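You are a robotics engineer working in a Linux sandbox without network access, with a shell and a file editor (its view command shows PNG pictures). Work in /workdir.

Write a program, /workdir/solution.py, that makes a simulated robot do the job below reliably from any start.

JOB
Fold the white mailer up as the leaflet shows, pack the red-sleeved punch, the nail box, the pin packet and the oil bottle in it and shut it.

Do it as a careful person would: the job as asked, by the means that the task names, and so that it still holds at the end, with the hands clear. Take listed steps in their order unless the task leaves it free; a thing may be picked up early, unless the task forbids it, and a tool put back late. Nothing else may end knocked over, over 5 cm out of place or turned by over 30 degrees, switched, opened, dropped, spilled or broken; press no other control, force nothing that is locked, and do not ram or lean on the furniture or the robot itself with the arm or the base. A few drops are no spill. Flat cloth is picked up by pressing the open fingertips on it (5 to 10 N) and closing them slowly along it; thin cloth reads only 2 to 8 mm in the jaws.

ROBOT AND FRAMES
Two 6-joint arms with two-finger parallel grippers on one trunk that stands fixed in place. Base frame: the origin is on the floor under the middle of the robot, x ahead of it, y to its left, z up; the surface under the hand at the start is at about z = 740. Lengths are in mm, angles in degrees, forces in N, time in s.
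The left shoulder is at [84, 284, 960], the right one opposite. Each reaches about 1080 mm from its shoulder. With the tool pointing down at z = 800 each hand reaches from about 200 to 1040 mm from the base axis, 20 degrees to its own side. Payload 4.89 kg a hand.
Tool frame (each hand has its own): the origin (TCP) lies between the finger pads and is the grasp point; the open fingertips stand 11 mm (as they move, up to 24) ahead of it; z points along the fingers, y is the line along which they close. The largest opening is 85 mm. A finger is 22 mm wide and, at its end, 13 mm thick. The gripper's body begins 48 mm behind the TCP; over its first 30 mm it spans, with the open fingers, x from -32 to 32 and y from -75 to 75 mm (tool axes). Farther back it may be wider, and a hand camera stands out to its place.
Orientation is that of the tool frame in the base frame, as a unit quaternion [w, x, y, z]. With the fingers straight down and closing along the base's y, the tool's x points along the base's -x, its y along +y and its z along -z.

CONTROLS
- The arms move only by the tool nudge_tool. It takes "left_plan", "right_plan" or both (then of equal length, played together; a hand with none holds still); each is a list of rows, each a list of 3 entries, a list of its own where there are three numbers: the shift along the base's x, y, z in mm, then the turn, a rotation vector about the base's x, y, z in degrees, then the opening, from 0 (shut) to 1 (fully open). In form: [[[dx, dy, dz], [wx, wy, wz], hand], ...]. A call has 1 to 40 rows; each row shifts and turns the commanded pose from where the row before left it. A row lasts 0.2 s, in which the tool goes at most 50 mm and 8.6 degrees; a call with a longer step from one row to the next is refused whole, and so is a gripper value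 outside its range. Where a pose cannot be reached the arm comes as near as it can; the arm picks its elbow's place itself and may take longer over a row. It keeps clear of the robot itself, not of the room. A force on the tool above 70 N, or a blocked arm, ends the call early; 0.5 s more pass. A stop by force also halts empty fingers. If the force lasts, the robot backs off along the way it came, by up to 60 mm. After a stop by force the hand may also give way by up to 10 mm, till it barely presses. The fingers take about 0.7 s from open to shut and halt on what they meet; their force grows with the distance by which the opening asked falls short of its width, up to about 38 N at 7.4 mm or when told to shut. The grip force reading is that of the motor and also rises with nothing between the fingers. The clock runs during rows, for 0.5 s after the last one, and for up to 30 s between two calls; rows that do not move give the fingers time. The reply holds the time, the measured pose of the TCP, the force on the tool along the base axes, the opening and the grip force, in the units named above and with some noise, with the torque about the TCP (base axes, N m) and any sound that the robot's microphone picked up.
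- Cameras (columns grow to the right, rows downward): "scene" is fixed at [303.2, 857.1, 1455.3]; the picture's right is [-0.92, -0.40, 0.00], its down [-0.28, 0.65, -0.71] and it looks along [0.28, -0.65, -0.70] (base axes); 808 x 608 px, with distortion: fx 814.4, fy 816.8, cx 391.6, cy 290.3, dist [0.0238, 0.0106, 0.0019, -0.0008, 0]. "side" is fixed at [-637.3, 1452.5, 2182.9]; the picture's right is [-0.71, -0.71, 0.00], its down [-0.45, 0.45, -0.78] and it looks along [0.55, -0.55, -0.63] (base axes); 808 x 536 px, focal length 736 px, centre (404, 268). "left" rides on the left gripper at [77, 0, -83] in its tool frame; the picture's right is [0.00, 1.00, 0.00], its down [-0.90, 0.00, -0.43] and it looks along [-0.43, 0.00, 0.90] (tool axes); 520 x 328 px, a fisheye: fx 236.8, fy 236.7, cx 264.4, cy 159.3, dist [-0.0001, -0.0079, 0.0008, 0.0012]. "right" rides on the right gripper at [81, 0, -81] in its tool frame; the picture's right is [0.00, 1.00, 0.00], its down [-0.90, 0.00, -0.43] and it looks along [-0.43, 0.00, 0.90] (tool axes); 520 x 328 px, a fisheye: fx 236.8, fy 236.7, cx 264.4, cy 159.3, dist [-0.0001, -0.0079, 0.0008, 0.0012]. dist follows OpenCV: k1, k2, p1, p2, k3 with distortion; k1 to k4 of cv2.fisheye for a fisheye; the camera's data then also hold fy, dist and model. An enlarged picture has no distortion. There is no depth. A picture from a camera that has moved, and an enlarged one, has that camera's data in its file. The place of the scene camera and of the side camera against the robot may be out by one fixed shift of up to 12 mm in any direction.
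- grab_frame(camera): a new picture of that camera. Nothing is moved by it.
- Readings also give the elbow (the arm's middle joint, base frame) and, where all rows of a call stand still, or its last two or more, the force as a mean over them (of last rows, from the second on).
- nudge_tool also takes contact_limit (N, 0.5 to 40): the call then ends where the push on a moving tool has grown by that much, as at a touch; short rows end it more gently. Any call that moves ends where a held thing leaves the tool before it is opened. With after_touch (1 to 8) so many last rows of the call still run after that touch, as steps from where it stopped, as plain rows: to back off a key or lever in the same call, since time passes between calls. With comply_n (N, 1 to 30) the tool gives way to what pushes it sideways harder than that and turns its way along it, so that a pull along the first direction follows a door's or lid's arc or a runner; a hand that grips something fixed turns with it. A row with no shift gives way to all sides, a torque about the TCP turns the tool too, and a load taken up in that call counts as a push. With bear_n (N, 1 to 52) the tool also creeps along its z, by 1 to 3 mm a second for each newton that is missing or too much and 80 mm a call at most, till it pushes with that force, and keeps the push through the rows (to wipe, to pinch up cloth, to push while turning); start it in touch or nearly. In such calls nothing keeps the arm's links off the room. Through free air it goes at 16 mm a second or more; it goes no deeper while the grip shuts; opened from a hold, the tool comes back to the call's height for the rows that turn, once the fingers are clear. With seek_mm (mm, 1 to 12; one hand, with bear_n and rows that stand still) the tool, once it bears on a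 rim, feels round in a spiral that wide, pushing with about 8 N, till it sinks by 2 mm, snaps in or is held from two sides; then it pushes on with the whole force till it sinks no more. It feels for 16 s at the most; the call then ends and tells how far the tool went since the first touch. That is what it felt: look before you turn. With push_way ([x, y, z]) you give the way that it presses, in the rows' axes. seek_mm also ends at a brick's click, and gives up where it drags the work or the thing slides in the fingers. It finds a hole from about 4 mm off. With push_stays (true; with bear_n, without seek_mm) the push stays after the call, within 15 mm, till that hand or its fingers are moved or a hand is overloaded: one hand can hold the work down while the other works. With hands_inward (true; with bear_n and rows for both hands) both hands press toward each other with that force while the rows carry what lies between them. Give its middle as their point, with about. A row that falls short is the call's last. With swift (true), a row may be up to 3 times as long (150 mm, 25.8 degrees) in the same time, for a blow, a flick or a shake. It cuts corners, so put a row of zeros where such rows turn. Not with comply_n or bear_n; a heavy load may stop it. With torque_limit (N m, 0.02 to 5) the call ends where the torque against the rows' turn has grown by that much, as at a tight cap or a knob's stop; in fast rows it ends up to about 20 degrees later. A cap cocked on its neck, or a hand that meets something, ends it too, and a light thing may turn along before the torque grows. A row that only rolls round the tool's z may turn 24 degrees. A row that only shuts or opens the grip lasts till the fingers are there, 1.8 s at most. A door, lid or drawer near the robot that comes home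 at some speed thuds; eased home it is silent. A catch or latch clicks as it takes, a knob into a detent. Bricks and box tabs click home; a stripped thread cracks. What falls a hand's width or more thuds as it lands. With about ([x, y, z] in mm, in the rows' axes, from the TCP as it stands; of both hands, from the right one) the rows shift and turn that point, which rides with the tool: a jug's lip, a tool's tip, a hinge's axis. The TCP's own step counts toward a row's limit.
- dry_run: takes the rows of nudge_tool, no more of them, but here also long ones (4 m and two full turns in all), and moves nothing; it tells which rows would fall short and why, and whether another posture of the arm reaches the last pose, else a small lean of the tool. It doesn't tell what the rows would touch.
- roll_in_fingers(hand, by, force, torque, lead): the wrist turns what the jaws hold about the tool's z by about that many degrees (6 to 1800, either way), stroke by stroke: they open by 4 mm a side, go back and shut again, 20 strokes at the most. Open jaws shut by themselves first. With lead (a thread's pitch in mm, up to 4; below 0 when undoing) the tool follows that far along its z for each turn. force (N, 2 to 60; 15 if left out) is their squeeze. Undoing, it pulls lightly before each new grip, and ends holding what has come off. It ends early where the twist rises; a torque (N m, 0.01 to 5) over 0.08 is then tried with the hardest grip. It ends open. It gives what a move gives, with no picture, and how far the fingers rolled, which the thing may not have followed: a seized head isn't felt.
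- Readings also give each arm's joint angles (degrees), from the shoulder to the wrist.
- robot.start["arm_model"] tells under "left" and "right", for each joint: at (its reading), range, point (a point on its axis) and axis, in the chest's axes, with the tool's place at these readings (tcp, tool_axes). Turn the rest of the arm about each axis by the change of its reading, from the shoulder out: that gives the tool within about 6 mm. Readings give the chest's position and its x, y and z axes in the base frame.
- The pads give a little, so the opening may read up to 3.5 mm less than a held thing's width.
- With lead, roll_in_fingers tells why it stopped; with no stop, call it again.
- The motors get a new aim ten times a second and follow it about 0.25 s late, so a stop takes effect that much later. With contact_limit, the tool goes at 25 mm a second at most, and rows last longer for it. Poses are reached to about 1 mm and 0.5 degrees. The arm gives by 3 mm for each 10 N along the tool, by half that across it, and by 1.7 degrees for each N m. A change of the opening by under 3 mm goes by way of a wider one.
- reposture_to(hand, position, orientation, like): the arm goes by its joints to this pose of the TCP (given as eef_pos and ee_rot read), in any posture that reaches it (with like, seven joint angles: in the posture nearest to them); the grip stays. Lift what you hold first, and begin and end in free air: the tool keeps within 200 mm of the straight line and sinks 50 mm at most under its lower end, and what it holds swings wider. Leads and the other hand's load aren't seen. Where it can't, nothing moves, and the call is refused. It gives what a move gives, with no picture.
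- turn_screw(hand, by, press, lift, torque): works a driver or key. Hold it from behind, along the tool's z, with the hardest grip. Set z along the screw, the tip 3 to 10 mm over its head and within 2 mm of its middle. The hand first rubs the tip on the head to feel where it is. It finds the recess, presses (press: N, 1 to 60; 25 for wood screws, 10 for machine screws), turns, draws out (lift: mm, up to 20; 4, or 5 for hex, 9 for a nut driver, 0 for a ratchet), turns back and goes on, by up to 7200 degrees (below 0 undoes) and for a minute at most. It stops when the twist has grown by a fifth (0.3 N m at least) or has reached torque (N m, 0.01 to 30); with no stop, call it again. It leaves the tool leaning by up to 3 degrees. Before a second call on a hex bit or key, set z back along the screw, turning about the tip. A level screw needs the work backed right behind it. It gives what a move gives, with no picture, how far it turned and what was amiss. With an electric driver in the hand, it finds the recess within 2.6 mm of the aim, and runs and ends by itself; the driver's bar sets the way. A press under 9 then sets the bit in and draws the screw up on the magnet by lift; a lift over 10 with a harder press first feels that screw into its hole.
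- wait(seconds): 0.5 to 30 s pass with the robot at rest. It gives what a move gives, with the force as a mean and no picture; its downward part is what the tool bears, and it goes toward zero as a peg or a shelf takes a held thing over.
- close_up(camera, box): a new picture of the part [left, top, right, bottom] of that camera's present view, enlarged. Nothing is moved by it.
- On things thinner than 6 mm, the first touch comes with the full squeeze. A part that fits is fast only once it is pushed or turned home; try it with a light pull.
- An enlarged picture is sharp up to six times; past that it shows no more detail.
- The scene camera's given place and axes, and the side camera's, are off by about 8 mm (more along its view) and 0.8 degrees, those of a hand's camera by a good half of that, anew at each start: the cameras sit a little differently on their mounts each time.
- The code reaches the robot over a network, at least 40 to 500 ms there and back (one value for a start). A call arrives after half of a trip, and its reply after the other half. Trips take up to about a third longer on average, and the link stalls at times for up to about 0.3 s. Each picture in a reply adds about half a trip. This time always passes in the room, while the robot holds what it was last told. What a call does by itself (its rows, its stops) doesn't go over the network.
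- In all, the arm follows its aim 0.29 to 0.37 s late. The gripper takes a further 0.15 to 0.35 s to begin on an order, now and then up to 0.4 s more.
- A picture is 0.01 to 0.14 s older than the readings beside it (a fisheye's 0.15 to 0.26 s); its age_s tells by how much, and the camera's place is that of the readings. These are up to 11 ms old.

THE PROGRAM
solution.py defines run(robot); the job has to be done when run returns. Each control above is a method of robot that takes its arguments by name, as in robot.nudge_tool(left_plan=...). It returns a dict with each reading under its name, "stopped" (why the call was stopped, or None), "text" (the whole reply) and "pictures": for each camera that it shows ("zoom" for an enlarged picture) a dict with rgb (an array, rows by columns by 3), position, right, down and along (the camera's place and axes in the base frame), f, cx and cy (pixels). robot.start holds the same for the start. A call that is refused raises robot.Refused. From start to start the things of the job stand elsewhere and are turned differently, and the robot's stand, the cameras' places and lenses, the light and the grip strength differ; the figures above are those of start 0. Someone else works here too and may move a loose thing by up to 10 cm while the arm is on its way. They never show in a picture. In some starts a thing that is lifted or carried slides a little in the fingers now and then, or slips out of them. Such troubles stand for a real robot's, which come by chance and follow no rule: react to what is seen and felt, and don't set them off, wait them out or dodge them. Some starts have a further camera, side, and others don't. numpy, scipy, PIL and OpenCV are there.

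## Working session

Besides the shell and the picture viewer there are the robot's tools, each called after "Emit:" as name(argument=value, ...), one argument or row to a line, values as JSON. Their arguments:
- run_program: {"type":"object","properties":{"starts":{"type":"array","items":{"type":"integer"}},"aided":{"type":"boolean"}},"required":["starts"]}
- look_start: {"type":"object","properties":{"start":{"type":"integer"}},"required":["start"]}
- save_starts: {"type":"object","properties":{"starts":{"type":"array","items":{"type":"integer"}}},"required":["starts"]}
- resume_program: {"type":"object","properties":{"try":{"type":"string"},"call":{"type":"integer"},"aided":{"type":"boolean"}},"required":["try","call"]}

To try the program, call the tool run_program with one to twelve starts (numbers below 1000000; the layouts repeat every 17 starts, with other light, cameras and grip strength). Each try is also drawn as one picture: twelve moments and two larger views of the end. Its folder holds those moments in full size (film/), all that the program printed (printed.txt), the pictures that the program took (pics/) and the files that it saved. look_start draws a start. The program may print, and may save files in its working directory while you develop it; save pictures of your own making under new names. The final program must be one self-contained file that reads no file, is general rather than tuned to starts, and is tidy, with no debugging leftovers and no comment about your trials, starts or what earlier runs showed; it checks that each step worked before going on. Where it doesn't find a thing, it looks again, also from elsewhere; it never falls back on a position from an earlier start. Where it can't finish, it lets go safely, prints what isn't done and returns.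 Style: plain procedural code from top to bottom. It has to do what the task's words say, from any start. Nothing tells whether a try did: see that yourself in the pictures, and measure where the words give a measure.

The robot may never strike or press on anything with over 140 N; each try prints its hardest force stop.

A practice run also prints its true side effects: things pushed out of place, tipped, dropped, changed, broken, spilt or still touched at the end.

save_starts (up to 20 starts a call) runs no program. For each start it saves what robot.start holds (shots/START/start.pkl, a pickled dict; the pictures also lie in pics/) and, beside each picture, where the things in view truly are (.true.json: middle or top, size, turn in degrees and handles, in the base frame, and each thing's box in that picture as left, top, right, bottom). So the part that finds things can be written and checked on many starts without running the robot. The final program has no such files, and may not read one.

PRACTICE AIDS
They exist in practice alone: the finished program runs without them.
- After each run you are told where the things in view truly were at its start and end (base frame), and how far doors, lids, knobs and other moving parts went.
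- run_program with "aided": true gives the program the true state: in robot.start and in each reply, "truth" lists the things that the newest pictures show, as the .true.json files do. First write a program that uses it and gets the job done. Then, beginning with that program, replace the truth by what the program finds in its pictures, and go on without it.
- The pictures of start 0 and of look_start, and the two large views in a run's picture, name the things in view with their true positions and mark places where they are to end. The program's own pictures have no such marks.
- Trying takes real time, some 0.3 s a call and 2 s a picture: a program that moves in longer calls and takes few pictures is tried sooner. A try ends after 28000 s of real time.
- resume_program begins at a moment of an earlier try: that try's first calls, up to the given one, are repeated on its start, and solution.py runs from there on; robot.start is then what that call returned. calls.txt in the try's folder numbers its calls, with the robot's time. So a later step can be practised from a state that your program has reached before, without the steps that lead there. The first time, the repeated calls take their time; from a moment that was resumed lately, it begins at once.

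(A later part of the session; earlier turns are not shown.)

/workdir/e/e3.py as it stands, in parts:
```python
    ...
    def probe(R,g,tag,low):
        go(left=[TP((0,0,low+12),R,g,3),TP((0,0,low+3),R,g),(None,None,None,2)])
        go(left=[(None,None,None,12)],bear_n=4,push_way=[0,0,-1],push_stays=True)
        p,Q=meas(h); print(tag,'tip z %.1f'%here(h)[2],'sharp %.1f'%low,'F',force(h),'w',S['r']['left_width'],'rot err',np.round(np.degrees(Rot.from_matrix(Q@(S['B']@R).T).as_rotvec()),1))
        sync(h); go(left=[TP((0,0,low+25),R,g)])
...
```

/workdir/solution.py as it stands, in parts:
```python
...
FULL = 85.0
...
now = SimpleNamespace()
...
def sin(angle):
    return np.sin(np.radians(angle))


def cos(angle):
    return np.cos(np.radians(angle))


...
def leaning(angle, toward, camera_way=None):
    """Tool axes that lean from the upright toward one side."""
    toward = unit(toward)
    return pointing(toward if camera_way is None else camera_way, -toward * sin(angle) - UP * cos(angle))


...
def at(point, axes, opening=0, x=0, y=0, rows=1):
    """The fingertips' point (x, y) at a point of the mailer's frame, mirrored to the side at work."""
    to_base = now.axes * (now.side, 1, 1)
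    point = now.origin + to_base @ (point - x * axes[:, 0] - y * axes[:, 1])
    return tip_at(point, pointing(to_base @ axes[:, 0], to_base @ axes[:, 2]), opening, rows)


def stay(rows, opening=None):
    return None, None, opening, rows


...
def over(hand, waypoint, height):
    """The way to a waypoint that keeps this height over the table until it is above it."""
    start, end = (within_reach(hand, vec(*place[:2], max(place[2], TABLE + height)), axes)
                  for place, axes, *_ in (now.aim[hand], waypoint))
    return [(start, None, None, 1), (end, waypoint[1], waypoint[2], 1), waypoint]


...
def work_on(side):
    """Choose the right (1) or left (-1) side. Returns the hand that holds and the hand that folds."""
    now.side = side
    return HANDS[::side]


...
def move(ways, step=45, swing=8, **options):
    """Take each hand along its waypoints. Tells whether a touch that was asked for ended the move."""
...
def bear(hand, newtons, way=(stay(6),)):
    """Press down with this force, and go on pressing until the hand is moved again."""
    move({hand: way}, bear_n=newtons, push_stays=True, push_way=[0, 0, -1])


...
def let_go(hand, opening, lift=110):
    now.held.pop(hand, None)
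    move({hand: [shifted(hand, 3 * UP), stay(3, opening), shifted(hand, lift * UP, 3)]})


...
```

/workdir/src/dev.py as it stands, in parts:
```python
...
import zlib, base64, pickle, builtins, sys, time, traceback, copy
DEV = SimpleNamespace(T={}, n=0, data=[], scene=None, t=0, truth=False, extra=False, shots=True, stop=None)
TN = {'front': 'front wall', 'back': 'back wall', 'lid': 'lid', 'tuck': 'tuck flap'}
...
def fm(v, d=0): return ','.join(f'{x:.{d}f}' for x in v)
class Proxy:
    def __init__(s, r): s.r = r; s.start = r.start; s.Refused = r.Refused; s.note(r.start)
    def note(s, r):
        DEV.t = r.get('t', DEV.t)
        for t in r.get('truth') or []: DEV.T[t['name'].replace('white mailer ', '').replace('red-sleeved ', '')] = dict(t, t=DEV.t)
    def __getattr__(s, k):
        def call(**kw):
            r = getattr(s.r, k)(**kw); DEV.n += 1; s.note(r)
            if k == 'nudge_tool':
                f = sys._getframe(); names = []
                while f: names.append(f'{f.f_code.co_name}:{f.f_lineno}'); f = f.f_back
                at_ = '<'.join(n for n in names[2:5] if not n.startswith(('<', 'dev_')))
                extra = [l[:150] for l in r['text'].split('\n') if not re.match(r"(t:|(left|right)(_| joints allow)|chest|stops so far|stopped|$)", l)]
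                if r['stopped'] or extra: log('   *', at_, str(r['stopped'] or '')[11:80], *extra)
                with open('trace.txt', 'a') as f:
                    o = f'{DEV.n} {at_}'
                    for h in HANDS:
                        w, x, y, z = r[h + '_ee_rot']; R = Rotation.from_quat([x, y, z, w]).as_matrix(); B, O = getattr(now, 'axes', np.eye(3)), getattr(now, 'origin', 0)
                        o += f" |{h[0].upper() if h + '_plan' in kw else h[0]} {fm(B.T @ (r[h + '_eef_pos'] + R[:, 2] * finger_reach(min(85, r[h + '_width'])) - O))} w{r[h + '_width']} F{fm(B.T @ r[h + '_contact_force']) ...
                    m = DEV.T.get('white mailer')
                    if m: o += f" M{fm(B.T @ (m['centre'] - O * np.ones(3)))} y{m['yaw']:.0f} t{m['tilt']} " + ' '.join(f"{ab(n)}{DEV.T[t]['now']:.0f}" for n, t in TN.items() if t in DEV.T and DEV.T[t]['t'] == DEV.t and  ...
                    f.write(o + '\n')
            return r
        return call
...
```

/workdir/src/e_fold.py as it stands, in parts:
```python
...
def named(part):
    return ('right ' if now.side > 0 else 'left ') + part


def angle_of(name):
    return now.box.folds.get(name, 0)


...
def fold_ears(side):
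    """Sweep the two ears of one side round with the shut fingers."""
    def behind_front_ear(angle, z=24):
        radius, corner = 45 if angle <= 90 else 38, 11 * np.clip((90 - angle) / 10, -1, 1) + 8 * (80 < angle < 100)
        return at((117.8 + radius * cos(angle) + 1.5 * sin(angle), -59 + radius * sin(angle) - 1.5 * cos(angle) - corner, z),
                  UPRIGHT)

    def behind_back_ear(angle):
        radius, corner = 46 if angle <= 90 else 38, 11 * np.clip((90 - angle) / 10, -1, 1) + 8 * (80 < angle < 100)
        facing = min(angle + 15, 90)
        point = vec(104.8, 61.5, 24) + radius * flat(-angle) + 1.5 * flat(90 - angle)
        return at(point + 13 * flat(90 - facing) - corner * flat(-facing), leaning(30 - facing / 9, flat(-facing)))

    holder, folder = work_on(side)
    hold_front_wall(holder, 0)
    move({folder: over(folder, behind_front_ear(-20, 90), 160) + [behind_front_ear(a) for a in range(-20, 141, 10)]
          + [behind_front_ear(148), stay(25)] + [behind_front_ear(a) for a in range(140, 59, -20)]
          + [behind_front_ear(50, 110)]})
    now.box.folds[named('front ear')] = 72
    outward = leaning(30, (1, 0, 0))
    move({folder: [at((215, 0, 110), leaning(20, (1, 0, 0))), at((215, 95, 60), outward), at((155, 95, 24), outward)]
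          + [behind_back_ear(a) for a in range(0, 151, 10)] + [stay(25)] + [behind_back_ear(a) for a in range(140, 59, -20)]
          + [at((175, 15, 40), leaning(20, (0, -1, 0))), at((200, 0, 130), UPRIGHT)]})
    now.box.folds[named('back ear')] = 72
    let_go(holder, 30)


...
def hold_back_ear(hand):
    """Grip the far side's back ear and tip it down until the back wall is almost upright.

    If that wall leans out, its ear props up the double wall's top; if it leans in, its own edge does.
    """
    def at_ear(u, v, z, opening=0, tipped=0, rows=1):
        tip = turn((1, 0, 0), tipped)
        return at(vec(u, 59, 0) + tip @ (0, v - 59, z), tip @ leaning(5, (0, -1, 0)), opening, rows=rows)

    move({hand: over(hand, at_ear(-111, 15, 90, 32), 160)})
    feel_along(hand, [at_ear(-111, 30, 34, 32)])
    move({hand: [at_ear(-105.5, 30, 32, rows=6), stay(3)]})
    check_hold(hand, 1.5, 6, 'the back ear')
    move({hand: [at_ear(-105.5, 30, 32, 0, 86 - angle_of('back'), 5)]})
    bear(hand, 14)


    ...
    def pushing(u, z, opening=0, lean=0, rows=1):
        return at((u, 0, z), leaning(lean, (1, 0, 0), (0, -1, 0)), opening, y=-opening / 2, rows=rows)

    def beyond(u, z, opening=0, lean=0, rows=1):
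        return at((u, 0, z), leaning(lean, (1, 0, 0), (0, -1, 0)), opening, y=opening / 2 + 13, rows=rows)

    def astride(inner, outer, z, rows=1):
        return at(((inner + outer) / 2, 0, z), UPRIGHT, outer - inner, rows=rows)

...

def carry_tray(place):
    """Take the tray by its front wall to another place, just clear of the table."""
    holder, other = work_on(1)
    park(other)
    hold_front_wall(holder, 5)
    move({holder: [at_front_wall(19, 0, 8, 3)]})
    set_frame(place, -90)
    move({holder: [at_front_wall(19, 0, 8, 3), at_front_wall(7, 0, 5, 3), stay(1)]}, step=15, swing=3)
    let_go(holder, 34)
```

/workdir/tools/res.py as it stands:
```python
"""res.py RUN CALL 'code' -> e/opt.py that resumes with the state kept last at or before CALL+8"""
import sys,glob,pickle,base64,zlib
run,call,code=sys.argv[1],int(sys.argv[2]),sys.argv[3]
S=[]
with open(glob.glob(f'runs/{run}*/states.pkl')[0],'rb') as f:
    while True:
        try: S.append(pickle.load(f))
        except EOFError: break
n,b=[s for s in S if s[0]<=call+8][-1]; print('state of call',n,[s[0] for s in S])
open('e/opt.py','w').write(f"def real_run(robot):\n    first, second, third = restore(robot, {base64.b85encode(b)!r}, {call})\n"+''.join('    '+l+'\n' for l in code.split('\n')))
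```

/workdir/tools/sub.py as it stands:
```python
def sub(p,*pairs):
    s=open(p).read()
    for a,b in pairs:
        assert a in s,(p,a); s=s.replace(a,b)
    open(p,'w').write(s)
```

```bash
cd /workdir; ./tr 053 200 250 200; ./lg 053 200 | head -20
```

```text
206 hold_front_wall:814<real_run:1636 |L -37,-65,82 w40.6 F1,0,1 M0,0,1 y-90 t0 fr80 ba74 lfe86 lbe79 lo39 rfe87
207 feel_along:256<hold_front_wall:815<real_run:1636 |L -37,-62,46 w40.6 F0,0,0 M0,0,1 y-90 t0 fr80 ba74 lfe86 lbe79 lo39 rfe87
208 hold_front_wall:816<real_run:1636 |L -40,-58,9 w2.7 F0,-1,5 M-1,1,1 y-90 t0 fr91 ba73 lfe86 lbe79 lo39 rfe87 rbe80
209 bear:262<hold_front_wall:817<real_run:1636 |L -40,-58,9 w2.7 F-4,-2,20 M-1,1,2 y-90 t0 fr90 ba73 lfe86 lbe79 lo39 rfe87 rbe80
210 let_go:282<real_run:1636 |L -41,-59,113 w34.2 F1,0,0 M-1,1,1 y-90 t0 fr86 ba73 lfe87 lbe79 lo39 rfe87
215 hold_back_ear:896<roll_side:916 |R 112,15,89 w32.5 F0,0,0 M0,1,1 y-90 t0 fr86 ba73 rfe87 rbe80 ro37
216 feel_along:256<hold_back_ear:897<roll_side:916 |R 110,28,33 w32.5 F0,0,0 M0,1,1 y-90 t0 fr86 ba73 rfe87 rbe80 ro37
217 hold_back_ear:898<roll_side:916 |R 106,31,32 w2.7 F1,1,2 M0,2,1 y-90 t0 fr86 ba74 rfe87 rbe90 ro37
218 hold_back_ear:900<roll_side:916 |R 106,25,26 w2.7 F1,1,1 M-1,2,1 y-90 t0 fr86 ba85 rfe87 rbe89 ro37
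219 bear:262<hold_back_ear:901<roll_side:916 |R 105,25,26 w3.0 F3,-4,13 M-1,3,2 y-90 t0 fr86 ba86 rfe87 rbe90 ro37
220 roll_side:918<real_run:1638 |L -84,0,47 w57.2 F-1,1,1 |r 106,25,25 w2.9 F0,-4,13 M0,1,1 y-89 t0 lfe90 lbe90 lo90 lt97 li11 rfe87 rbe91 ro37
221 roll_side:925<real_run:1638 |L -96,0,16 w30.1 F1,0,2 |r 106,25,25 w2.9 F1,-3,13 M0,2,1 y-89 t0 lfe90 lbe90 lo90 lt99 li59 rfe87 rbe90 ro37
222 roll_side:928<real_run:1638 |L -105,-1,21 w9.6 F1,1,-2 |r 105,26,24 w2.9 F0,-1,13 M-1,2,3 y-89 t1 lfe90 lbe90 lo90 lt72 li108 rfe87 rbe90 ro37
223 roll_side:930<real_run:1638 |L -106,0,18 w9.6 F-3,-5,9 |r 104,26,24 w3.1 F-1,-3,13 M-1,2,1 y-89 t0 lfe90 lbe90 lo90 lt73 li107 rfe87 rbe90 ro37
224 roll_side:931<real_run:1638 |L -106,-1,85 w30.3 F1,-1,1 |r 105,26,22 w3.0 F0,-2,12 M-1,3,2 y-89 t0 lfe90 lo90 lt78 li102 rfe87 rbe90 ro37
225 roll_side:934<real_run:1638 |L -104,-1,70 w0.0 F0,0,0 |r 105,26,22 w3.0 F-2,-3,13 M-1,3,2 y-89 t0 lfe90 lbe90 lo90 lt78 li101 rfe87 rbe90 ro37
226 bear:262<roll_side:935 |L -104,0,66 w0.0 F0,0,9 |r 105,26,22 w3.0 F-2,-5,13 M-1,3,1 y-89 t0 lfe90 lbe90 lo90 lt81 li98 rfe87 rbe90 ro37
227 bear:262<roll_side:936 |L -102,0,66 w0.0 F-1,0,19 |r 105,26,22 w3.3 F0,-3,12 M-1,3,1 y-89 t0 lfe90 lbe90 lo90 lt88 li93 rfe87 rbe90 ro37
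228 roll_side:937<real_run:1638 |L -104,-1,82 w0.0 F1,1,1 |r 105,26,22 w2.7 F0,-4,14 M-1,3,2 y-89 t0 lfe90 lo90 lt88 li92 rfe87 rbe90 ro37
229 let_go:282<roll_side:940 |l -104,0,81 w0.0 F0,0,-0 |R 107,23,125 w14.1 F0,-1,0 M0,3,1 y-89 t0 lfe90 lbe90 lo90 lt88 li92 rbe84
234 hold_left_wall:880<roll_side:916 |L -104,-15,86 w33.9 F-1,0,-0 M1,0,1 y-89 t0 fr86 ba90 lfe90 lbe90 lo90 lt88 li92
235 feel_along:256<hold_left_wall:881<roll_side:916 |L -106,-5,50 w33.9 F0,0,1 M1,0,1 y-89 t0 fr86 ba90 lfe90 lbe90 lo90 lt88 li92
236 hold_left_wall:882<roll_side:916 |L -107,-1,19 w9.7 F1,0,-0 M-2,-1,2 y-89 t0 fr86 ba90 lfe90 lbe90 lo90 lt88 li93
237 bear:262<hold_left_wall:884<roll_side:916 |L -107,0,19 w9.7 F-2,-6,23 M-1,-1,2 y-89 t0 fr86 ba90 lfe90 lbe90 lo90 lt88 li93
238 roll_side:918<real_run:1638 |l -107,0,18 w9.7 F-2,-4,18 |R 86,-1,44 w58.2 F0,0,1 M-2,0,1 y-89 t0 lfe90 lbe90 lo90 lt88 li92 rfe90 rbe90 ro90 rt97 ri16
239 roll_side:925<real_run:1638 |l -107,0,18 w9.7 F-2,-5,20 |R 98,0,14 w30.6 F-1,1,3 M-1,0,1 y-89 t0 lfe90 lbe90 lo90 lt88 li92 rfe90 rbe90 ro90 rt99 ri61
240 roll_side:928<real_run:1638 |l -105,1,19 w9.1 F1,-1,20 |R 103,-1,21 w9.2 F2,1,-2 M0,0,3 y-90 t1 lfe90 lbe90 lo90 lt88 li92 rfe90 rbe90 ro90 rt71 ri109
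241 roll_side:930<real_run:1638 |l -105,1,19 w9.6 F0,-1,20 |R 105,-1,16 w9.2 F3,-2,9 M0,0,1 y-90 t0 lfe90 lbe90 lo90 lt88 li92 rfe90 rbe90 ro90 rt72 ri109
242 roll_side:931<real_run:1638 |l -105,1,18 w9.6 F1,0,20 |R 102,-3,83 w29.7 F-1,1,-1 M0,0,2 y-90 t0 lfe90 lbe90 lo90 lt88 li92 rfe90 ro90 rt77 ri102
243 roll_side:934<real_run:1638 |l -105,1,18 w9.6 F-2,-3,21 |R 103,0,69 w0.0 F0,0,-1 M0,0,2 y-90 t0 lfe90 lbe90 lo90 lt88 li92 rfe90 rbe90 ro90 rt77 ri102
244 bear:262<roll_side:935 |l -105,1,18 w9.6 F0,0,18 |R 102,1,65 w0.0 F-2,-3,11 M0,0,1 y-90 t0 lfe90 lbe90 lo90 lt88 li92 rfe90 rbe90 ro90 rt81 ri99
245 bear:262<roll_side:936 |l -105,1,18 w9.6 F0,1,18 |R 101,0,65 w0.0 F0,-4,20 M0,0,1 y-90 t0 lfe90 lbe90 lo90 lt88 li92 rfe90 rbe90 ro90 rt88 ri92
246 roll_side:937<real_run:1638 |l -105,1,18 w9.6 F1,-1,19 |R 105,-1,81 w0.0 F0,0,0 M0,0,2 y-90 t0 lfe90 lbe90 lo90 lt88 li92 rfe90 ro90 rt88 ri92
247 let_go:282<roll_side:940 |L -108,-1,118 w13.7 F-1,0,1 |r 105,-1,81 w0.0 F0,0,0 M-1,0,1 y-90 t0 lo90 lt88 li92 rfe90 rbe90 ro90 rt88 ri92
053_start12 12:38
203 523s look at 540,1 -89.8 err -0.1,0.2,0.7 0.2 rfe=77/87 [0.92 0.7]
213 542s look at 540,2 -89.5 err -0.5,-0.7,0.7 0.5 ba=74/73 rfe=77/87 rbe=69/80 [0.97 0.7]
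226 581s    * bear:262<roll_side:935<work_through:1421  heard: click, click
232 590s look at 543,3 -89.3 err -0.6,0.0,0.1 -0.3 ba=90/86 lo=88/90 lt=88/88 li=89/92 rfe=77/87 rbe=69/84 [0.97 0.7]
244 627s    * bear:262<roll_side:935<work_through:1421  heard: click, click
250 636s look at 543,5 -89.5 err -0.7,0.4,0.2 0.5 ro=89/90 rt=90/88 ri=89/92 [0.88 0.7]
262 664s look at 588,1 -90.1 err 0.2,-0.0,0.1 -0.1  [0.86 0.7]
264 668s   spot punch 578,-444 m1.0 h32 err -0.6,1.7 0
268 677s    * carry_thing:1004<pack:1060<real_run:1640 row 11 (right hand): the held thing left the tool; the commanded pose
268 677s PRINT Packing the punch: the right hand lost its hold
274 687s look at 588,2 -90.2 err -1.4,-0.3,0.1 -0.2  [0.92 0.7]
274 687s in tray punch False 472,10,21 y-22.0 t14
276 691s   spot punch 570,-459 m1.3 h32 err -1.0,0.7 0
288 724s look at 587,1 -90.2 err 0.3,-0.3,0.0 -0.2  [0.87 0.7]
288 724s in tray punch True -4,-31,18 y90.0 t15
290 727s   spot nail box 461,343 m1.4 h22 err -2.3,1.0 179
293 734s PRINT Packing the nail box: the left hand missed the nail box
299 745s look at 587,2 -90.1 err -1.1,-0.2,0.0 -0.1  [0.88 0.7]
299 745s in tray nail box False -253,-84,11 y-150.0 t0
```

```bash
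cd /workdir; ./tr 052 200 250 200 | head -32; ./tr 051 206 215 200; ls runs/055*/pics | grep zoom; grep -n "" runs/055*/calls.txt | sed -n '225,300p' | grep -v nudge | head -20
```

```text
204 hold_back_ear:892<roll_side:912 |R 114,16,88 w32.6 F0,0,-0 M0,0,1 y-90 t0 fr80 ba74 rfe87 rbe80 ro38
205 feel_along:256<hold_back_ear:893<roll_side:912 |R 111,31,38 w32.6 F-1,-1,-0 M0,0,1 y-90 t0 fr80 ba74 rfe87 rbe80 ro38
206 hold_back_ear:894<roll_side:912 |R 106,30,35 w3.1 F0,0,1 M0,1,1 y-90 t0 fr80 ba74 rfe87 rbe89 ro38
207 hold_back_ear:896<roll_side:912 |R 104,23,26 w3.1 F0,-1,0 M-2,3,2 y-91 t0 fr80 ba90 rfe87 rbe89 ro37
208 bear:262<hold_back_ear:897<roll_side:912 |R 104,24,25 w3.1 F1,-5,16 M-1,3,2 y-91 t0 fr80 ba92 rfe87 rbe89 ro37
209 roll_side:914<real_run:1632 |L -82,-1,47 w59.2 F0,0,3 |r 106,25,23 w3.1 F5,2,16 M3,5,1 y-89 t0 lfe91 lbe90 lo88 lt68 li42 rfe86 rbe92 ro36
210 roll_side:921<real_run:1632 |L -95,-3,20 w30.8 F1,1,1 |r 106,25,23 w3.1 F4,2,15 M2,5,1 y-89 t0 lfe92 lbe90 lo90 lt60 li98 rfe86 rbe92 ro36
211 roll_side:924<real_run:1632 |L -103,-2,21 w9.3 F-2,0,-3 |r 105,25,24 w3.1 F2,0,15 M-1,5,4 y-89 t1 lfe90 lbe90 lo90 lt61 li118 rfe86 rbe91 ro36
212 roll_side:926<real_run:1632 |L -105,0,18 w9.3 F-6,-5,16 |r 105,25,24 w2.8 F0,3,17 M0,5,1 y-89 t0 lfe90 lbe90 lo90 lt62 li118 rfe86 rbe90 ro36
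213 roll_side:927<real_run:1632 |L -105,0,84 w30.0 F0,1,-1 |r 105,25,24 w2.8 F-1,0,16 M0,5,1 y-89 t0 lfe89 lo90 lt57 li106 rfe86 rbe90 ro36
214 roll_side:930<real_run:1632 |L -103,-1,70 w0.0 F-1,0,1 |r 105,25,24 w2.8 F-1,1,16 M0,5,1 y-89 t0 lfe89 lbe90 lo89 lt56 li99 rfe86 rbe90 ro36
215 bear:262<roll_side:931 |L -103,-1,68 w0.0 F-1,-1,9 |r 105,25,24 w2.8 F0,2,16 M0,5,1 y-89 t0 lfe89 lbe90 lo89 lt59 li91 rfe86 rbe90 ro36
216 bear:262<roll_side:932 |L -102,-1,67 w0.0 F0,-2,20 |r 105,25,24 w2.8 F0,2,16 M0,5,1 y-89 t0 lfe89 lbe90 lo88 lt68 li77 rfe86 rbe90 ro36
217 roll_side:933<real_run:1632 |L -104,0,82 w0.0 F1,0,-0 |r 104,26,22 w2.8 F0,0,14 M0,5,1 y-89 t0 lfe89 lo85 lt40 li72 rfe86 rbe90 ro36
218 roll_side:930<real_run:1632 |L -103,-30,69 w0.0 F-1,-1,3 |r 104,26,22 w2.8 F1,-2,16 M0,5,1 y-89 t0 lfe89 lo85 lt40 li71 rfe86 rbe91 ro36
219 bear:262<roll_side:931 |L -104,-29,68 w0.0 F-1,-2,14 |r 104,26,22 w2.8 F-1,0,15 M0,5,1 y-89 t0 lfe88 lo84 lt51 li59 rfe86 rbe91 ro36
220 bear:262<roll_side:932 |L -104,-28,67 w0.0 F-3,-5,29 |r 104,26,23 w2.8 F0,1,18 M0,5,1 y-89 t0 lfe88 lbe89 lo84 lt67 li53 rfe86 rbe90 ro36
221 roll_side:933<real_run:1632 |L -104,-30,79 w0.0 F0,0,-0 |r 104,26,22 w2.8 F0,-2,15 M0,5,1 y-89 t0 lfe88 lo84 lt52 li69 rfe86 rbe90 ro36
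222 roll_side:930<real_run:1632 |L -104,25,69 w0.0 F0,0,3 |r 104,26,22 w2.8 F1,-1,16 M0,5,1 y-89 t0 lfe88 lbe89 lo84 lt48 li70 rfe86 rbe91 ro36
223 bear:262<roll_side:931 |L -103,26,68 w0.0 F-1,-1,14 |r 104,26,22 w2.8 F1,-1,16 M0,5,1 y-89 t0 lfe88 lbe89 lo83 lt55 li62 rfe86 rbe91 ro36
224 bear:262<roll_side:932 |L -103,26,66 w0.0 F-1,-5,29 |r 104,26,22 w2.8 F-1,1,16 M0,5,1 y-89 t0 lfe88 lbe89 lo83 lt65 li53 rfe86 rbe90 ro36
225 roll_side:933<real_run:1632 |L -105,27,79 w0.0 F1,0,0 |r 104,26,22 w2.8 F0,-1,16 M0,5,1 y-89 t0 lbe89 lo83 lt50 li69 rfe86 rbe91 ro36
226 let_go:282<roll_side:936 |l -105,27,79 w0.0 F0,0,0 |R 103,22,127 w14.1 F0,0,0 M0,5,1 y-89 t0 li-8 lfe87 lbe79 lo52 lt37 li69 rfe86 rbe80
232 hold_back_ear:892<roll_side:912 |R 112,14,88 w31.6 F0,0,-0 M3,-3,1 y-89 t0 fr83 ba78 li-8 rfe86 rbe80 ro31
233 feel_along:256<hold_back_ear:893<roll_side:912 |R 109,31,35 w31.6 F0,0,-0 M3,-3,1 y-89 t0 fr83 ba78 li-8 rfe86 rbe80 ro31
234 hold_back_ear:894<roll_side:912 |R 108,30,33 w3.0 F0,0,0 M3,-2,1 y-90 t0 fr83 ba78 li-8 rfe86 rbe90 ro31
235 hold_back_ear:896<roll_side:912 |R 108,23,27 w3.3 F2,1,6 M1,0,3 y-91 t2 fr83 ba92 li-8 rfe86 rbe89 ro31
236 bear:262<hold_back_ear:897<roll_side:912 |R 105,24,25 w3.3 F4,0,17 M1,0,1 y-91 t0 fr83 ba92 li-8 rfe86 rbe89 ro31
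237 roll_side:919<real_run:1632 |L -87,0,39 w55.6 F0,0,0 |r 105,24,25 w3.3 F3,1,17 M1,-1,1 y-91 t0 lfe89 lbe90 lo88 lt37 li87 rfe86 rbe90 ro31
238 roll_side:921<real_run:1632 |L -95,-2,15 w29.7 F0,0,0 |r 105,24,25 w3.3 F3,1,18 M1,-1,1 y-91 t0 lfe89 lbe90 lo89 lt45 li114 rfe86 rbe90 ro31
239 roll_side:924<real_run:1632 |L -108,-1,21 w9.2 F2,1,0 |r 105,23,25 w2.9 F0,0,16 M-1,-1,3 y-91 t1 lfe90 lbe90 lo90 lt58 li122 rfe86 rbe90 ro31
240 roll_side:926<real_run:1632 |L -106,0,19 w9.2 F-4,-6,17 |r 105,23,25 w3.5 F-2,1,15 M-1,-1,1 y-91 t0 lfe90 lbe90 lo90 lt59 li120 rfe86 rbe89 ro31
207 hold_back_ear:886<roll_side:903 |R 114,15,91 w36.2 F0,-1,1 M0,0,1 y-90 t0 fr80 ba74 rfe87 rbe80 ro38
208 feel_along:256<hold_back_ear:887<roll_side:903 |R 113,30,31 w36.2 F0,0,-0 M0,0,1 y-90 t0 fr80 ba74 rfe87 rbe80 ro38
209 hold_back_ear:888<roll_side:903 |R 104,31,28 w2.7 F0,-1,-0 M0,1,2 y-90 t0 fr80 ba74 rfe87 rbe90 ro38
210 hold_back_ear:890<roll_side:903 |R 105,26,21 w2.7 F1,1,4 M-1,3,2 y-91 t0 fr80 ba84 rfe87 rbe89 ro38
211 bear:262<hold_back_ear:891<roll_side:903 |R 106,27,21 w2.7 F0,-1,14 M-1,3,2 y-91 t0 fr80 ba86 rfe87 rbe89 ro38
212 roll_side:905 |L -97,0,66 w38.4 F-1,2,3 |r 104,26,21 w2.7 F2,-4,13 M0,3,1 y-90 t0 lfe95 lbe90 lo90 lt70 li16 rfe87 rbe90 ro38
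213 roll_side:909 |L -97,0,15 w30.5 F2,0,1 |r 105,26,20 w2.7 F0,-4,12 M0,3,2 y-90 t0 lfe89 lbe89 lo89 lt75 li83 rfe87 rbe90 ro38
214 roll_side:911 |L -106,-1,23 w9.2 F-1,0,-1 |r 106,26,17 w2.7 F1,-1,12 M-1,4,2 y-90 t0 lfe90 lbe90 lo90 lt70 li110 rfe87 rbe90 ro38
215 roll_side:913 |L -103,-2,69 w0.0 F1,1,1 |r 105,28,16 w2.7 F-1,-5,14 M-1,5,2 y-91 t0 lfe86 lbe88 lo50 lt45 li71 rfe87 rbe89 ro38
112_zoom.json
112_zoom.png
374_zoom.json
374_zoom.png
235:235 750.0 s grab_frame
236:236 750.6 s grab_frame
261:261 823.6 s grab_frame
262:262 824.3 s grab_frame
287:287 895.3 s grab_frame
288:288 896.0 s grab_frame
```

```bash
cd /workdir; for r in 034 035 036 037 038; do echo == $r; cut -c1-230 runs/${r}*/log.txt | head -40; done
```

```text
== 034
1 lift r tip 30,-61,34 w2.6 F -0.3,0.3,0.0 oF -1,0,0 low=0.1 lwt=-0.5 liw=0.5 lfe=75.7 lbe=64.2? bw=79.9 M -3,-1,23 -90 9
2 under l tip -215,-18,15 w0.1 F -4.4,0.8,0.3 oF 3,-1,0 low=0.9 lwt=-0.4 liw=0.5 lfe=75.7 lbe=64.3 bw=79.9 M -2,-1,22 -90 9
4 down r tip 31,-61,8 w2.6 F 2.8,-2.4,19.3 oF -1,1,-1 low=11.9 lwt=6.4 liw=5.6 lfe=75.7 lbe=64.3 bw=79.3 M -0,-1,2 -90 0
5 66 l tip -144,-16,60 w0.1 F -0.5,0.6,-0.2 oF 2,-3,20 low=67.1 lwt=5.8 liw=2.1 lfe=87.8 lbe=82.0 bw=79.3? M 0,0,2 -90 0
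6 90 l tip -117,-15,68 w0.1 F -0.3,-0.1,0.4 oF 2,-2,21 low=89.8 lwt=5.5 liw=2.1 lfe=89.6 lbe=89.5 bw=79.3? M 0,0,2 -90 0
7 turn l tip -245,-1,82 w0.1 F -0.7,0.3,0.5 oF 1,-2,19 low=45.9 lwt=3.6 liw=1.3 lfe=89.6 lbe=89.5? bw=75.3 M 0,0,2 -90 0
9 ear r tip 107,30,14 w2.6 F -0.4,-0.5,-0.4 oF 0,0,0 bw=75.4 M 2,2,1 -90 0
11 ear r tip 107,25,7 w3.1 F 3.6,-4.0,20.9 oF -0,-0,2 bw=88.3 M 1,2,1 -91 0
12 90 l tip -122,-1,106 w0.1 F -0.5,0.9,0.5 oF 2,-5,20 low=85.6 lwt=6.0 liw=3.1 lfe=89.6? lbe=80.1? bw=88.3? M 0,0,2 -91 0
13 top l tip -96,-1,70 w38.1 F 0.8,2.0,3.2 oF 2,-4,21 low=90.3 lwt=69.4 liw=12.3 lfe=90.1 lbe=89.9 bw=88.3? M 0,0,1 -91 0
16 dn l tip -93,0,43 w38.8 F -0.6,0.6,2.9 oF 2,-3,20 low=90.3 lwt=97.7 liw=23.5 lfe=89.9 lbe=89.9 bw=88.3? M 0,0,1 -91 0
17 dn l tip -96,-0,35 w31.3 F 2.2,1.4,1.6 oF 3,-3,20 low=89.9 lwt=98.7 liw=43.2 lfe=89.6 lbe=89.6 bw=88.3? M 0,0,1 -91 0
18 dn l tip -100,-1,32 w21.2 F 2.6,0.8,3.1 oF 2,-2,20 low=89.7 lwt=98.7 liw=60.9 lfe=89.5 lbe=89.5 bw=88.3? M 0,0,1 -91 0
19 shut l tip -102,-1,32 w18.4 F 8.5,0.0,12.3 oF 1,-1,20 low=89.0 lwt=91.3 liw=72.0 lfe=89.4 lbe=89.5 bw=88.3? M -1,-0,1 -91 0
21 drag l tip -102,-1,32 w18.0 F 7.6,-9.9,33.8 oF 0,0,19 low=89.0 lwt=90.4 liw=73.3 lfe=89.4 lbe=89.5 bw=88.3? M -1,-0,1 -91 0
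22 rel l tip -105,-2,133 w30.0 F -0.6,0.6,0.7 oF 0,-1,20 low=89.0? lwt=57.2 liw=40.5 lfe=89.4? lbe=89.5? bw=88.7 M -1,-0,1 -91 0
== 035
1 90 l tip -126,1,105 w0.0 F 0.5,-0.5,-0.7 oF 2,-4,19 low=85.8 lwt=5.0 liw=3.0 lfe=89.5 bw=87.8? M 0,0,2 -91 0
2 top l tip -97,-1,69 w38.3 F 0.2,1.4,2.1 oF 4,-5,20 low=90.3 lwt=73.0 liw=11.7 lfe=90.2 lbe=89.8 bw=87.8? M 0,0,1 -91 0
5 dn l tip -96,0,17 w30.4 F 2.1,-0.9,1.4 oF 3,-4,20 low=90.0 lwt=98.4 liw=57.5 lfe=89.6 lbe=89.6 bw=87.8? M 0,0,1 -91 0
6 in l tip -100,-1,20 w23.0 F 2.9,1.1,-1.0 oF 2,-4,21 low=89.0 lwt=91.4 liw=71.8 lfe=89.4 lbe=89.4 bw=87.8? M -1,-0,3 -91 1
7 in l tip -102,-0,24 w17.0 F 3.2,0.1,-1.4 oF 1,-3,21 low=89.1 lwt=76.7 liw=93.5 lfe=89.4 lbe=89.5 bw=87.8? M -1,-0,4 -91 1
8 in l tip -105,-2,25 w11.6 F -0.3,1.4,-2.2 oF 1,-4,20 low=89.8 lwt=69.6 liw=107.6 lfe=89.5 lbe=89.5 bw=87.8? M -1,-0,4 -91 2
9 shut l tip -106,1,25 w9.1 F -1.7,-1.1,-4.3 oF 1,-2,20 low=89.9 lwt=70.2 liw=109.9 lfe=89.6 lbe=89.6 bw=87.8? M -1,1,4 -91 1
11 drag l tip -106,0,19 w9.1 F -7.5,-2.4,1.9 oF -1,-1,20 low=90.2 lwt=71.1 liw=109.1 lfe=89.7 lbe=89.7 bw=87.8? M -1,1,1 -91 0
12 rel l tip -104,1,129 w30.3 F -0.8,-0.1,-0.7 oF 0,-0,20 low=90.2? lwt=75.0 liw=104.1 lfe=89.7? lbe=89.7? bw=88.1 M -1,1,1 -91 0
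== 036
== 037
   TXT 2 heard: click, click
2 seat l tip -104,0,65 w0.0 F 0.2,-4.1,9.1 oF -1,-1,19 low=89.6 lwt=81.4 liw=97.8 bw=88.1? M 0,0,1 -91 0
3 seat l tip -102,1,63 w0.0 F 0.4,-4.3,20.3 oF -0,-1,18 low=89.8 lwt=92.4 liw=88.1 bw=88.1? M 0,0,1 -91 0
4 rel l tip -104,0,84 w0.0 F 1.4,0.1,0.6 oF 0,-1,21 low=89.5 lwt=91.3 liw=88.1 bw=88.1? M 0,0,1 -91 0
6 free r tip 231,-67,150 w0.1 F 0.4,0.3,-0.1 oF -0,0,-1 bw=87.8 M 0,0,1 -91 0
10 sh l tip -107,0,16 w9.6 F -0.9,-4.8,16.7 oF -0,0,1 bw=87.8 M -2,-1,1 -91 0
11 lift l tip -103,-1,30 w9.1 F 0.6,-0.4,-1.6 oF -1,-1,11 row=0.0? rwt=0.8 riw=0.6 rfe=74.8? rbe=83.4? bw=87.8? M 4,-1,29 -91 7
12 under r tip 213,-15,9 w0.1 F 0.6,-0.5,2.1 oF -2,0,-1 row=0.2 rwt=0.8 riw=0.6 rfe=74.8? rbe=83.4? bw=87.8? M 4,-1,29 -91 7
14 down l tip -104,-1,15 w9.1 F -2.0,-4.2,19.6 oF 1,2,0 row=9.8 rwt=5.1 riw=4.5 rfe=74.8? rbe=83.4? bw=87.8? M 1,-1,3 -91 1
15 66 r tip 147,-16,55 w0.1 F 3.9,0.8,2.7 oF -10,0,20 row=90.4 rwt=-23.1 riw=-45.0 rfe=90.0 rbe=90.0 bw=87.8? M -3,-0,1 -91 0
16 90 r tip 125,-15,73 w0.1 F 18.3,-3.0,25.3 oF -11,0,20 row=92.4 rwt=12.5 riw=-55.4 rfe=123.6 rbe=90.0? bw=87.8? M -3,1,1 -91 0
17 turn r tip 246,-3,78 w0.1 F 0.2,0.2,0.4 oF -5,-1,20 row=92.4? rwt=-0.1 riw=-25.0 rfe=123.6? rbe=90.0? bw=87.8? M -2,1,1 -91 0
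18 90 r tip 125,-1,101 w0.1 F 0.9,0.6,-0.1 oF -5,-1,20 row=90.4 rwt=6.7 riw=-12.4 rfe=90.6 rbe=90.0? bw=87.8? M -1,1,2 -91 0
19 top r tip 97,-3,66 w38.7 F 1.2,-0.3,3.2 oF -5,1,20 row=90.4 rwt=19.6 riw=81.5 rfe=90.2 rbe=90.0 bw=87.8? M -1,1,1 -91 0
21 dn r tip 97,-0,16 w30.7 F -2.1,-1.3,2.2 oF -4,2,18 row=90.4 rwt=22.8 riw=134.6 rfe=89.9 rbe=90.1 bw=87.8? M -1,2,1 -91 0
23 shut r tip 106,-1,21 w9.4 F 5.8,0.3,-5.8 oF -4,1,20 row=90.4 rwt=58.0 riw=121.5 rfe=89.9 rbe=89.9 bw=87.8? M 1,2,6 -90 2
24 rel r tip 104,1,88 w29.9 F 0.3,-0.3,0.0 oF -0,0,19 row=90.4? rwt=28.4 riw=74.7 rfe=88.2 rbe=85.0 bw=87.8? M 1,2,2 -91 0
26 seat r tip 99,2,64 w0.0 F -2.8,-3.1,8.9 oF 0,1,20 row=51.2 rwt=31.1 riw=88.9 bw=87.8? M 1,2,1 -91 0
27 seat r tip 97,1,64 w0.0 F -1.8,-6.7,22.8 oF -0,2,16 row=52.5 rwt=29.2 riw=90.9 bw=87.8? M 1,2,1 -91 0
28 rel r tip 100,0,84 w0.0 F 0.2,-0.4,0.0 oF 1,1,19 row=52.5? rwt=28.5 riw=74.7 bw=87.8? M 1,2,2 -91 0
31 end r tip 235,-71,147 w0.0 F 0.3,0.5,0.6 oF -1,-0,1 fw=85.6? bw=86.4? M -1,1,1 -91 0
== 038
2 sh l tip -106,0,21 w9.7 F -2.3,-5.7,20.1 oF -0,1,1 bw=87.9 M -1,-1,1 -91 0
5 lift l tip -102,-1,34 w9.7 F -0.2,-0.8,-0.3 oF 1,0,0 rwt=0.8 riw=0.6 bw=87.9 M 4,-2,29 -90 7
6 under r tip 214,-14,11 w0.0 F -0.6,-0.1,0.3 oF 1,-1,-1 row=0.1 rwt=0.8 riw=0.6 bw=87.9? M 4,-2,29 -90 7
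8 down l tip -106,1,19 w9.7 F 2.1,-2.8,19.4 oF 0,0,0 row=9.4 rwt=4.7 riw=4.1 bw=87.9? M -0,-1,3 -90 1
9 66 r tip 149,-14,64 w0.0 F 0.8,-0.0,-0.2 oF -7,-1,18 row=61.6 rwt=4.6 riw=3.3 rfe=84.8 rbe=86.5 bw=87.9? M -3,0,2 -90 0
10 90 r tip 119,-13,74 w0.0 F 1.1,-0.2,0.7 oF -5,-1,19 row=86.9 rwt=3.7 riw=2.8 rfe=89.1 rbe=89.2 bw=87.9? M -2,0,2 -90 0
11 turn r tip 244,1,80 w0.0 F -0.3,0.6,0.8 oF -5,-1,18 row=86.9? rwt=1.4 riw=1.4 rfe=89.1? rbe=89.2? bw=87.9 M -2,0,1 -90 0
12 90 r tip 121,4,95 w0.0 F -0.3,1.2,-0.1 oF -5,-1,18 row=87.0 rwt=3.7 riw=3.0 rfe=89.1? rbe=89.2 bw=87.9? M -2,0,2 -90 0
13 top r tip 96,1,68 w38.3 F 1.8,0.9,2.6 oF -4,0,19 row=90.4 rwt=72.0 riw=11.5 rfe=90.2 rbe=90.0 bw=87.9? M -2,0,1 -90 0
16 dn r tip 95,2,18 w30.1 F -0.9,-0.3,2.4 oF -3,-2,18 row=89.9 rwt=95.5 riw=61.6 rfe=89.5 rbe=89.6 bw=87.9? M -2,0,1 -90 0
17 shut r tip 104,1,24 w9.4 F 2.7,-0.2,-2.1 oF 1,-2,19 row=89.9 rwt=70.6 riw=109.5 rfe=89.6 rbe=89.6 bw=87.9? M 0,0,3 -90 1
18 rel r tip 105,2,87 w30.2 F -0.3,-0.2,0.0 oF 1,-1,18 row=89.7 rwt=75.4 riw=103.7 rfe=89.5 rbe=89.5 bw=87.9? M 0,0,2 -90 0
   TXT 20 heard: click, click
20 seat r tip 100,3,64 w0.2 F -0.9,-1.1,10.9 oF 1,-2,20 row=90.0 rwt=82.1 riw=97.2 bw=87.9? M 0,0,1 -90 0
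21 seat r tip 99,3,64 w0.2 F 0.6,-5.7,21.1 oF 1,-1,20 row=90.4 rwt=91.7 riw=88.7 bw=87.9? M 0,0,1 -90 0
22 rel r tip 102,3,83 w0.2 F -1.2,0.4,0.1 oF 1,-0,19 row=89.5 rwt=90.6 riw=88.8 bw=87.9? M 0,0,2 -90 0
25 end r tip 233,-72,147 w0.2 F 0.1,-0.8,0.1 oF 0,-1,-0 fw=85.2? bw=87.8? M -1,0,1 -90 0cut: 'runs/036*/log.txt': No such file or directory
```

```bash
cd /workdir
cat > /tmp/p.py <<'E'
import sys; sys.path.insert(0,'tools')
from sub import sub
s=open('src/e_fold.py').read()
a=s.index("    holder, folder = work_on(side)\n    (hold_left_wall"); b=s.index("def carry_tray")
s=s[:a]+'''    def on_inner_wall(angle):
        radius = np.interp(angle, (20, 80), (33, 15))
        return beyond(105 - radius * sin(angle) + 3 * cos(angle), 64 + radius * cos(angle) + 2 * sin(angle), min(38, angle))

    def swung(angle):
        return astride(100 - 47 * sin(angle), 113, 62 - 47 * cos(angle))

    holder, folder = work_on(side)
    (hold_left_wall if side > 0 else hold_back_ear)(holder)
    if angle_of(named('top')) + angle_of(named('inner')) < 70:
        move({folder: over(folder, beyond(235, 45, 0, 25), 200)
              + [beyond(200, 52, 0, 25, 2), beyond(185, 66, 0, 18, 2), beyond(160, 80, 0, 6, 4), beyond(130, 92, rows=3),
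                 beyond(110, 96, rows=3)] + [on_inner_wall(a) for a in range(0, 91, 10)] + [stay(1)]})
        bear(folder, 25)
        move({folder: [beyond(88, 65, 38, rows=2), beyond(65, 64, 38, rows=4), swung(75), swung(70)]})
    else:
        move({folder: over(folder, pushing(165, 90, FULL, 25), 200)
              + [pushing(160, 38, FULL, 25, 4), pushing(111, 46, FULL, 25, 8), pushing(111, 46, 55, 25, 3), astride(57, 113, 42, 6)]})
    move({folder: [swung(a) for a in range(65, 24, -5)] + [astride(82, 112, 17), stay(2)]})
    now.clicks = 0
    now.box.folds.update({named(part): 89 for part in ('outer', 'top', 'inner', 'front ear', 'back ear')}, back=87)
    move({folder: [astride(90, 110, 20.5, 4), astride(96, 110, 22.5, 4), astride(100, 110, 24, 4),
                   astride(105, 105, 24, 5), stay(2)]})
    move({folder: [astride(105, 105, 16, 3), stay(1)]})
    above, on = (at((103, 0, z), leaning(10, (0, -1, 0)), rows=3) for z in (85, 71))
    move({folder: [astride(98, 112, 20, 5), astride(90, 120, 85, 2), above, on, stay(1)]})
    for newtons in (10, 20, 35):
        if newtons < 30 or now.clicks < 2:
            bear(folder, newtons)
    move({folder: [above]})
    let_go(holder, 14)


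'''+s[b:]
open('src/e_fold.py','w').write(s)
sub('src/e_fold.py',("0, 86 - angle_of('back'), 5)]})\n    bear(hand, 14)","0, 85 - angle_of('back'), 5)]})\n    bear(hand, 8)"))
sub('src/dev.py',
("            if k == 'nudge_tool':\n","""            if k == 'nudge_tool':
                for pt in DEV.probe: probe(s, pt)
"""),
("stop=None)","stop=None, probe=())"),
("class Proxy:","""def probe(s, pt):
    if DEV.scene is None: DEV.scene = s.r.grab_frame(camera='scene')['pictures']['scene']
    c = DEV.scene; d = now.origin + now.axes @ pt[:3] - c['position']; z = d @ c['along']; t = DEV.t
    x, y, w = c['cx'] + c['f'] * (d @ c['right']) / z, c['cy'] + c['f'] * (d @ c['down']) / z, c['f'] * pt[3] / z
    s.note(dict(s.r.close_up(camera='scene', box=[int(b) for b in (x - w, y - .75 * w, x + w, y + .75 * w)]), t=t))
class Proxy:"""))
E
python3 /tmp/p.py; python3 tools/res.py 051 200 'DEV.probe=[(-40,20,50,90)]
now.box.folds["back"]=74
roll_side(-1)
DEV.probe=()
look_at_mailer(("left outer","left top","left inner","back"))' ; ./mk2 src/dev.py e/opt.py; cat runs/053*/solution.py | tail -8 | cut -c1-200
```

```text
state of call 200 [200]
1648 solution.py
    first, second, third = restore(robot, b'c%1E>4|p79z3)?6+LS^YD1?GQgIF3VmI~!>u}yaPQwV?B0s?}z=|55^ZD><l{x)rePzWLt@OZuVu^ca=<@kX2l&fB^wmv;x%2f`v$}v3RF&t5<#%nwli4w^D{bo1GcCwkgJ3F(pGxPa8&nL<3WZ&JH_kF+n?
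    look_at_mailer(['back'])
    h,_=work_on(1); hold_front_wall(h,-1); let_go(h,34)
    look_at_mailer(['back'])
    work_through(LAST_FOLDS[1:])
    take_to(third, carry_tray)
    for name in THINGS: pack(name)
    work_through(SHUTTING)
```

Emit:
resume_program(
  try="051_start12",
  call=200,
  aided=true,
)

```text
start 12: the program ran to its end; ended at 578 s after 36 calls; force stops 0; side effects: none; picture: runs/056_start12/film.png
truly, at the start (base frame, mm): white mailer middle [706.0, -139.0, 741.0], turned 145.0 degrees; red-sleeved punch middle [604.0, -452.0, 762.0], turned -14.0 degrees; white mailer inside top [704.0, -142.0, 743.0], turned 145.0 degrees; nail box middle [468.0, 220.0, 751.0], turned 148.0 degrees; pin packet middle [640.0, 320.0, 749.0], turned -161.0 degrees; oil bottle middle [572.0, 220.0, 749.0], turned -25.0 degrees; leaflet middle [883.0, 281.0, 873.0], turned -90.0 degrees; white mailer right lid wing middle [506.0, -216.0, 741.0], turned to 0.0 degrees (shut 90.0, open 0.0); white mailer right back ear middle [548.0, -136.0, 741.0], turned to 0.0 degrees (shut 90.0, open 0.0); white mailer lid middle [604.0, -284.0, 741.0], turned to -0.0 degrees (shut 90.0, open 0.0); white mailer tuck flap middle [556.0, -353.0, 741.0], turned to -0.0 degrees (shut 90.0, open 0.0); white mailer back wall middle [655.0, -212.0, 741.0], turned to -0.0 degrees (shut 90.0, open 0.0); white mailer right outer wall middle [592.0, -59.0, 741.0], turned to -0.0 degrees (shut 90.0, open 0.0); white mailer right wall top middle [565.0, -40.0, 741.0], turned to 0.0 degrees (shut 90.0, open 0.0); white mailer right inner wall middle [537.0, -21.0, 741.0], turned to 0.0 degrees (shut 90.0, open 0.0); white mailer left lid wing middle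 [702.0, -354.0, 741.0], turned to 0.0 degrees (shut 90.0, open 0.0)
truly, at the end (base frame, mm): white mailer middle [543.0, 1.0, 741.0], turned -91.0 degrees; red-sleeved punch middle [604.0, -452.0, 762.0], turned -14.0 degrees; white mailer inside top [547.0, 1.0, 743.0], turned -91.0 degrees; nail box middle [458.0, 343.0, 751.0], turned -150.0 degrees; pin packet middle [640.0, 320.0, 749.0], turned -161.0 degrees; oil bottle middle [655.0, 201.0, 749.0], turned -90.0 degrees; white mailer left lid wing middle [613.0, 119.0, 861.0], turned to 0.2 degrees (shut 90.0, open 0.0); white mailer right lid wing middle [608.0, -120.0, 861.0], turned to 0.2 degrees (shut 90.0, open 0.0); white mailer tuck flap middle [616.0, -1.0, 944.0], turned to 0.9 degrees (shut 90.0, open 0.0); white mailer right inner wall middle [539.0, -185.0, 801.0], turned to 1.2 degrees (shut 90.0, open 0.0); white mailer left wall top middle [546.0, 106.0, 803.0], turned to 86.7 degrees (shut 90.0, open 0.0); white mailer right wall top middle [539.0, -159.0, 780.0], turned to 1.2 degrees (shut 90.0, open 0.0); white mailer left front ear middle [510.0, 107.0, 773.0], turned to 89.5 degrees (shut 90.0, open 0.0); white mailer left outer wall middle [546.0, 110.0, 772.0], turned to 89.5 degrees (shut 90.0, open 0.0); white mailer right front ear middle [505.0, -104.0, 773.0], turned to 87.0 degrees (shut 90.0, open 0.0); white mailer lid middle [610.0, 0.0, 860.0], turned to 0.4 degrees (shut 90.0, open 0.0)
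truly, parts that move: white mailer right lid wing turns from 90 (shut) to 0 (open) degrees: 0 at the start, 0 to 0 on the way, 0 at the end; white mailer right back ear turns from 90 (shut) to 0 (open) degrees: 0 at the start, 0 to 0 on the way, 0 at the end; white mailer lid turns from 90 (shut) to 0 (open) degrees: -0 at the start, -0 to -0 on the way, -0 at the end; white mailer tuck flap turns from 90 (shut) to 0 (open) degrees: -0 at the start, -0 to -0 on the way, -0 at the end; white mailer back wall turns from 90 (shut) to 0 (open) degrees: -0 at the start, -0 to -0 on the way, -0 at the end; white mailer right outer wall turns from 90 (shut) to 0 (open) degrees: -0 at the start, -0 to -0 on the way, -0 at the end; white mailer right wall top turns from 90 (shut) to 0 (open) degrees: 0 at the start, 0 to 0 on the way, 0 at the end; white mailer right inner wall turns from 90 (shut) to 0 (open) degrees: 0 at the start, 0 to 0 on the way, 0 at the end
```

```bash
cd /workdir; ./lg 056 220; ./tr 056 200 260 220
```

```text
056_start12 12:48
213 568s    * bear:262<roll_side:957<real_run:1646  heard: click, click
219 578s look at 543,2 -91.3 err -1.0,-0.4,0.4 -0.3 ba=86/85 lo=89/90 lt=90/87 li=89/93 rfe=77/87 rbe=67/80 [0.95 0.7]
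201 hold_back_ear:910<roll_side:937<real_run:1646 |R 113,17,90 w32.0 F-1,1,-1 M-2,2,1 y-90 t0 fr80 ba74 rfe87 rbe80 ro38
202 feel_along:256<hold_back_ear:911<roll_side:937 |R 110,30,33 w32.0 F0,0,-1 M-2,2,1 y-90 t0 fr80 ba74 rfe87 rbe80 ro38
203 hold_back_ear:912<roll_side:937<real_run:1646 |R 105,32,32 w2.8 F1,0,1 M0,4,1 y-90 t0 fr80 ba74 rfe87 rbe90 ro37
204 hold_back_ear:914<roll_side:937<real_run:1646 |R 105,24,28 w2.8 F0,0,-0 M0,3,3 y-91 t1 fr80 ba83 rfe87 rbe89 ro37
205 bear:262<hold_back_ear:915<roll_side:937 |R 105,25,25 w2.8 F1,-3,8 M0,4,2 y-91 t0 fr80 ba85 rfe87 rbe89 ro37
206 roll_side:939<real_run:1646 |L -121,1,67 w38.6 F1,2,7 |r 105,25,25 w2.8 F0,-1,8 M1,3,1 y-90 t0 lfe91 lbe89 lo88 lt68 li11 rfe87 rbe90 ro37
207 bear:262<roll_side:942<real_run:1646 |L -118,1,63 w41.9 F7,-4,22 |r 105,25,25 w2.8 F0,2,7 M1,3,1 y-90 t0 lfe88 lbe89 lo85 lt84 li16 rfe87 rbe90 ro37
208 roll_side:943<real_run:1646 |L -85,-4,42 w59.8 F0,1,3 |r 105,25,25 w2.8 F0,-2,8 M1,2,1 y-90 t0 lfe95 lbe90 lo90 lt88 li27 rfe87 rbe90 ro37
209 roll_side:947<real_run:1646 |L -96,-3,12 w30.2 F1,0,0 |r 105,25,24 w2.8 F0,0,7 M1,2,2 y-90 t0 lfe90 lbe89 lo89 lt96 li66 rfe87 rbe90 ro37
210 roll_side:950<real_run:1646 |L -106,-2,19 w9.1 F2,1,-2 |r 105,26,24 w3.1 F-2,-1,8 M-1,3,4 y-90 t1 lfe90 lbe90 lo90 lt71 li109 rfe87 rbe89 ro37
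211 roll_side:952<real_run:1646 |L -106,-3,15 w9.1 F1,-1,6 |r 105,26,24 w3.1 F-3,-1,8 M-1,3,1 y-90 t0 lfe90 lbe90 lo90 lt72 li108 rfe87 rbe89 ro37
212 roll_side:954<real_run:1646 |L -105,-3,68 w0.2 F0,1,1 |r 105,26,24 w3.1 F-1,-1,8 M-1,4,2 y-91 t0 lfe90 lbe90 lo90 lt76 li103 rfe87 rbe89 ro37
213 bear:262<roll_side:957<real_run:1646 |L -106,-3,66 w0.2 F3,-2,10 |r 105,26,24 w3.1 F-2,0,8 M-1,4,1 y-91 t0 lfe90 lbe90 lo90 lt81 li98 rfe87 rbe89 ro37
214 bear:262<roll_side:957<real_run:1646 |L -105,-2,66 w0.2 F1,-2,19 |r 105,26,24 w3.1 F-2,-1,8 M-1,4,1 y-91 t0 lfe90 lbe90 lo90 lt87 li93 rfe87 rbe89 ro37
215 roll_side:958<real_run:1646 |L -103,0,82 w0.2 F0,0,-0 |r 105,26,24 w3.1 F-2,-1,8 M-1,4,2 y-91 t0 lfe90 lo90 lt87 li93 rfe87 rbe89 ro37
216 let_go:282<roll_side:959<real_run:1646 |l -103,0,82 w0.2 F1,0,-1 |R 106,26,130 w13.8 F0,0,0 M-2,5,1 y-91 t0 lfe90 lbe90 lo90 lt87 li93 rbe80
```

```bash
cd /workdir; python3 tools/res.py 051 200 'now.box.folds["back"]=79
roll_side(-1)
look_at_mailer(("left outer","left top","left inner","back"))
work_through(LAST_FOLDS[2:])' ; ./mk2 src/dev.py e/opt.py
```

```text
state of call 200 [200]
1647 solution.py
```

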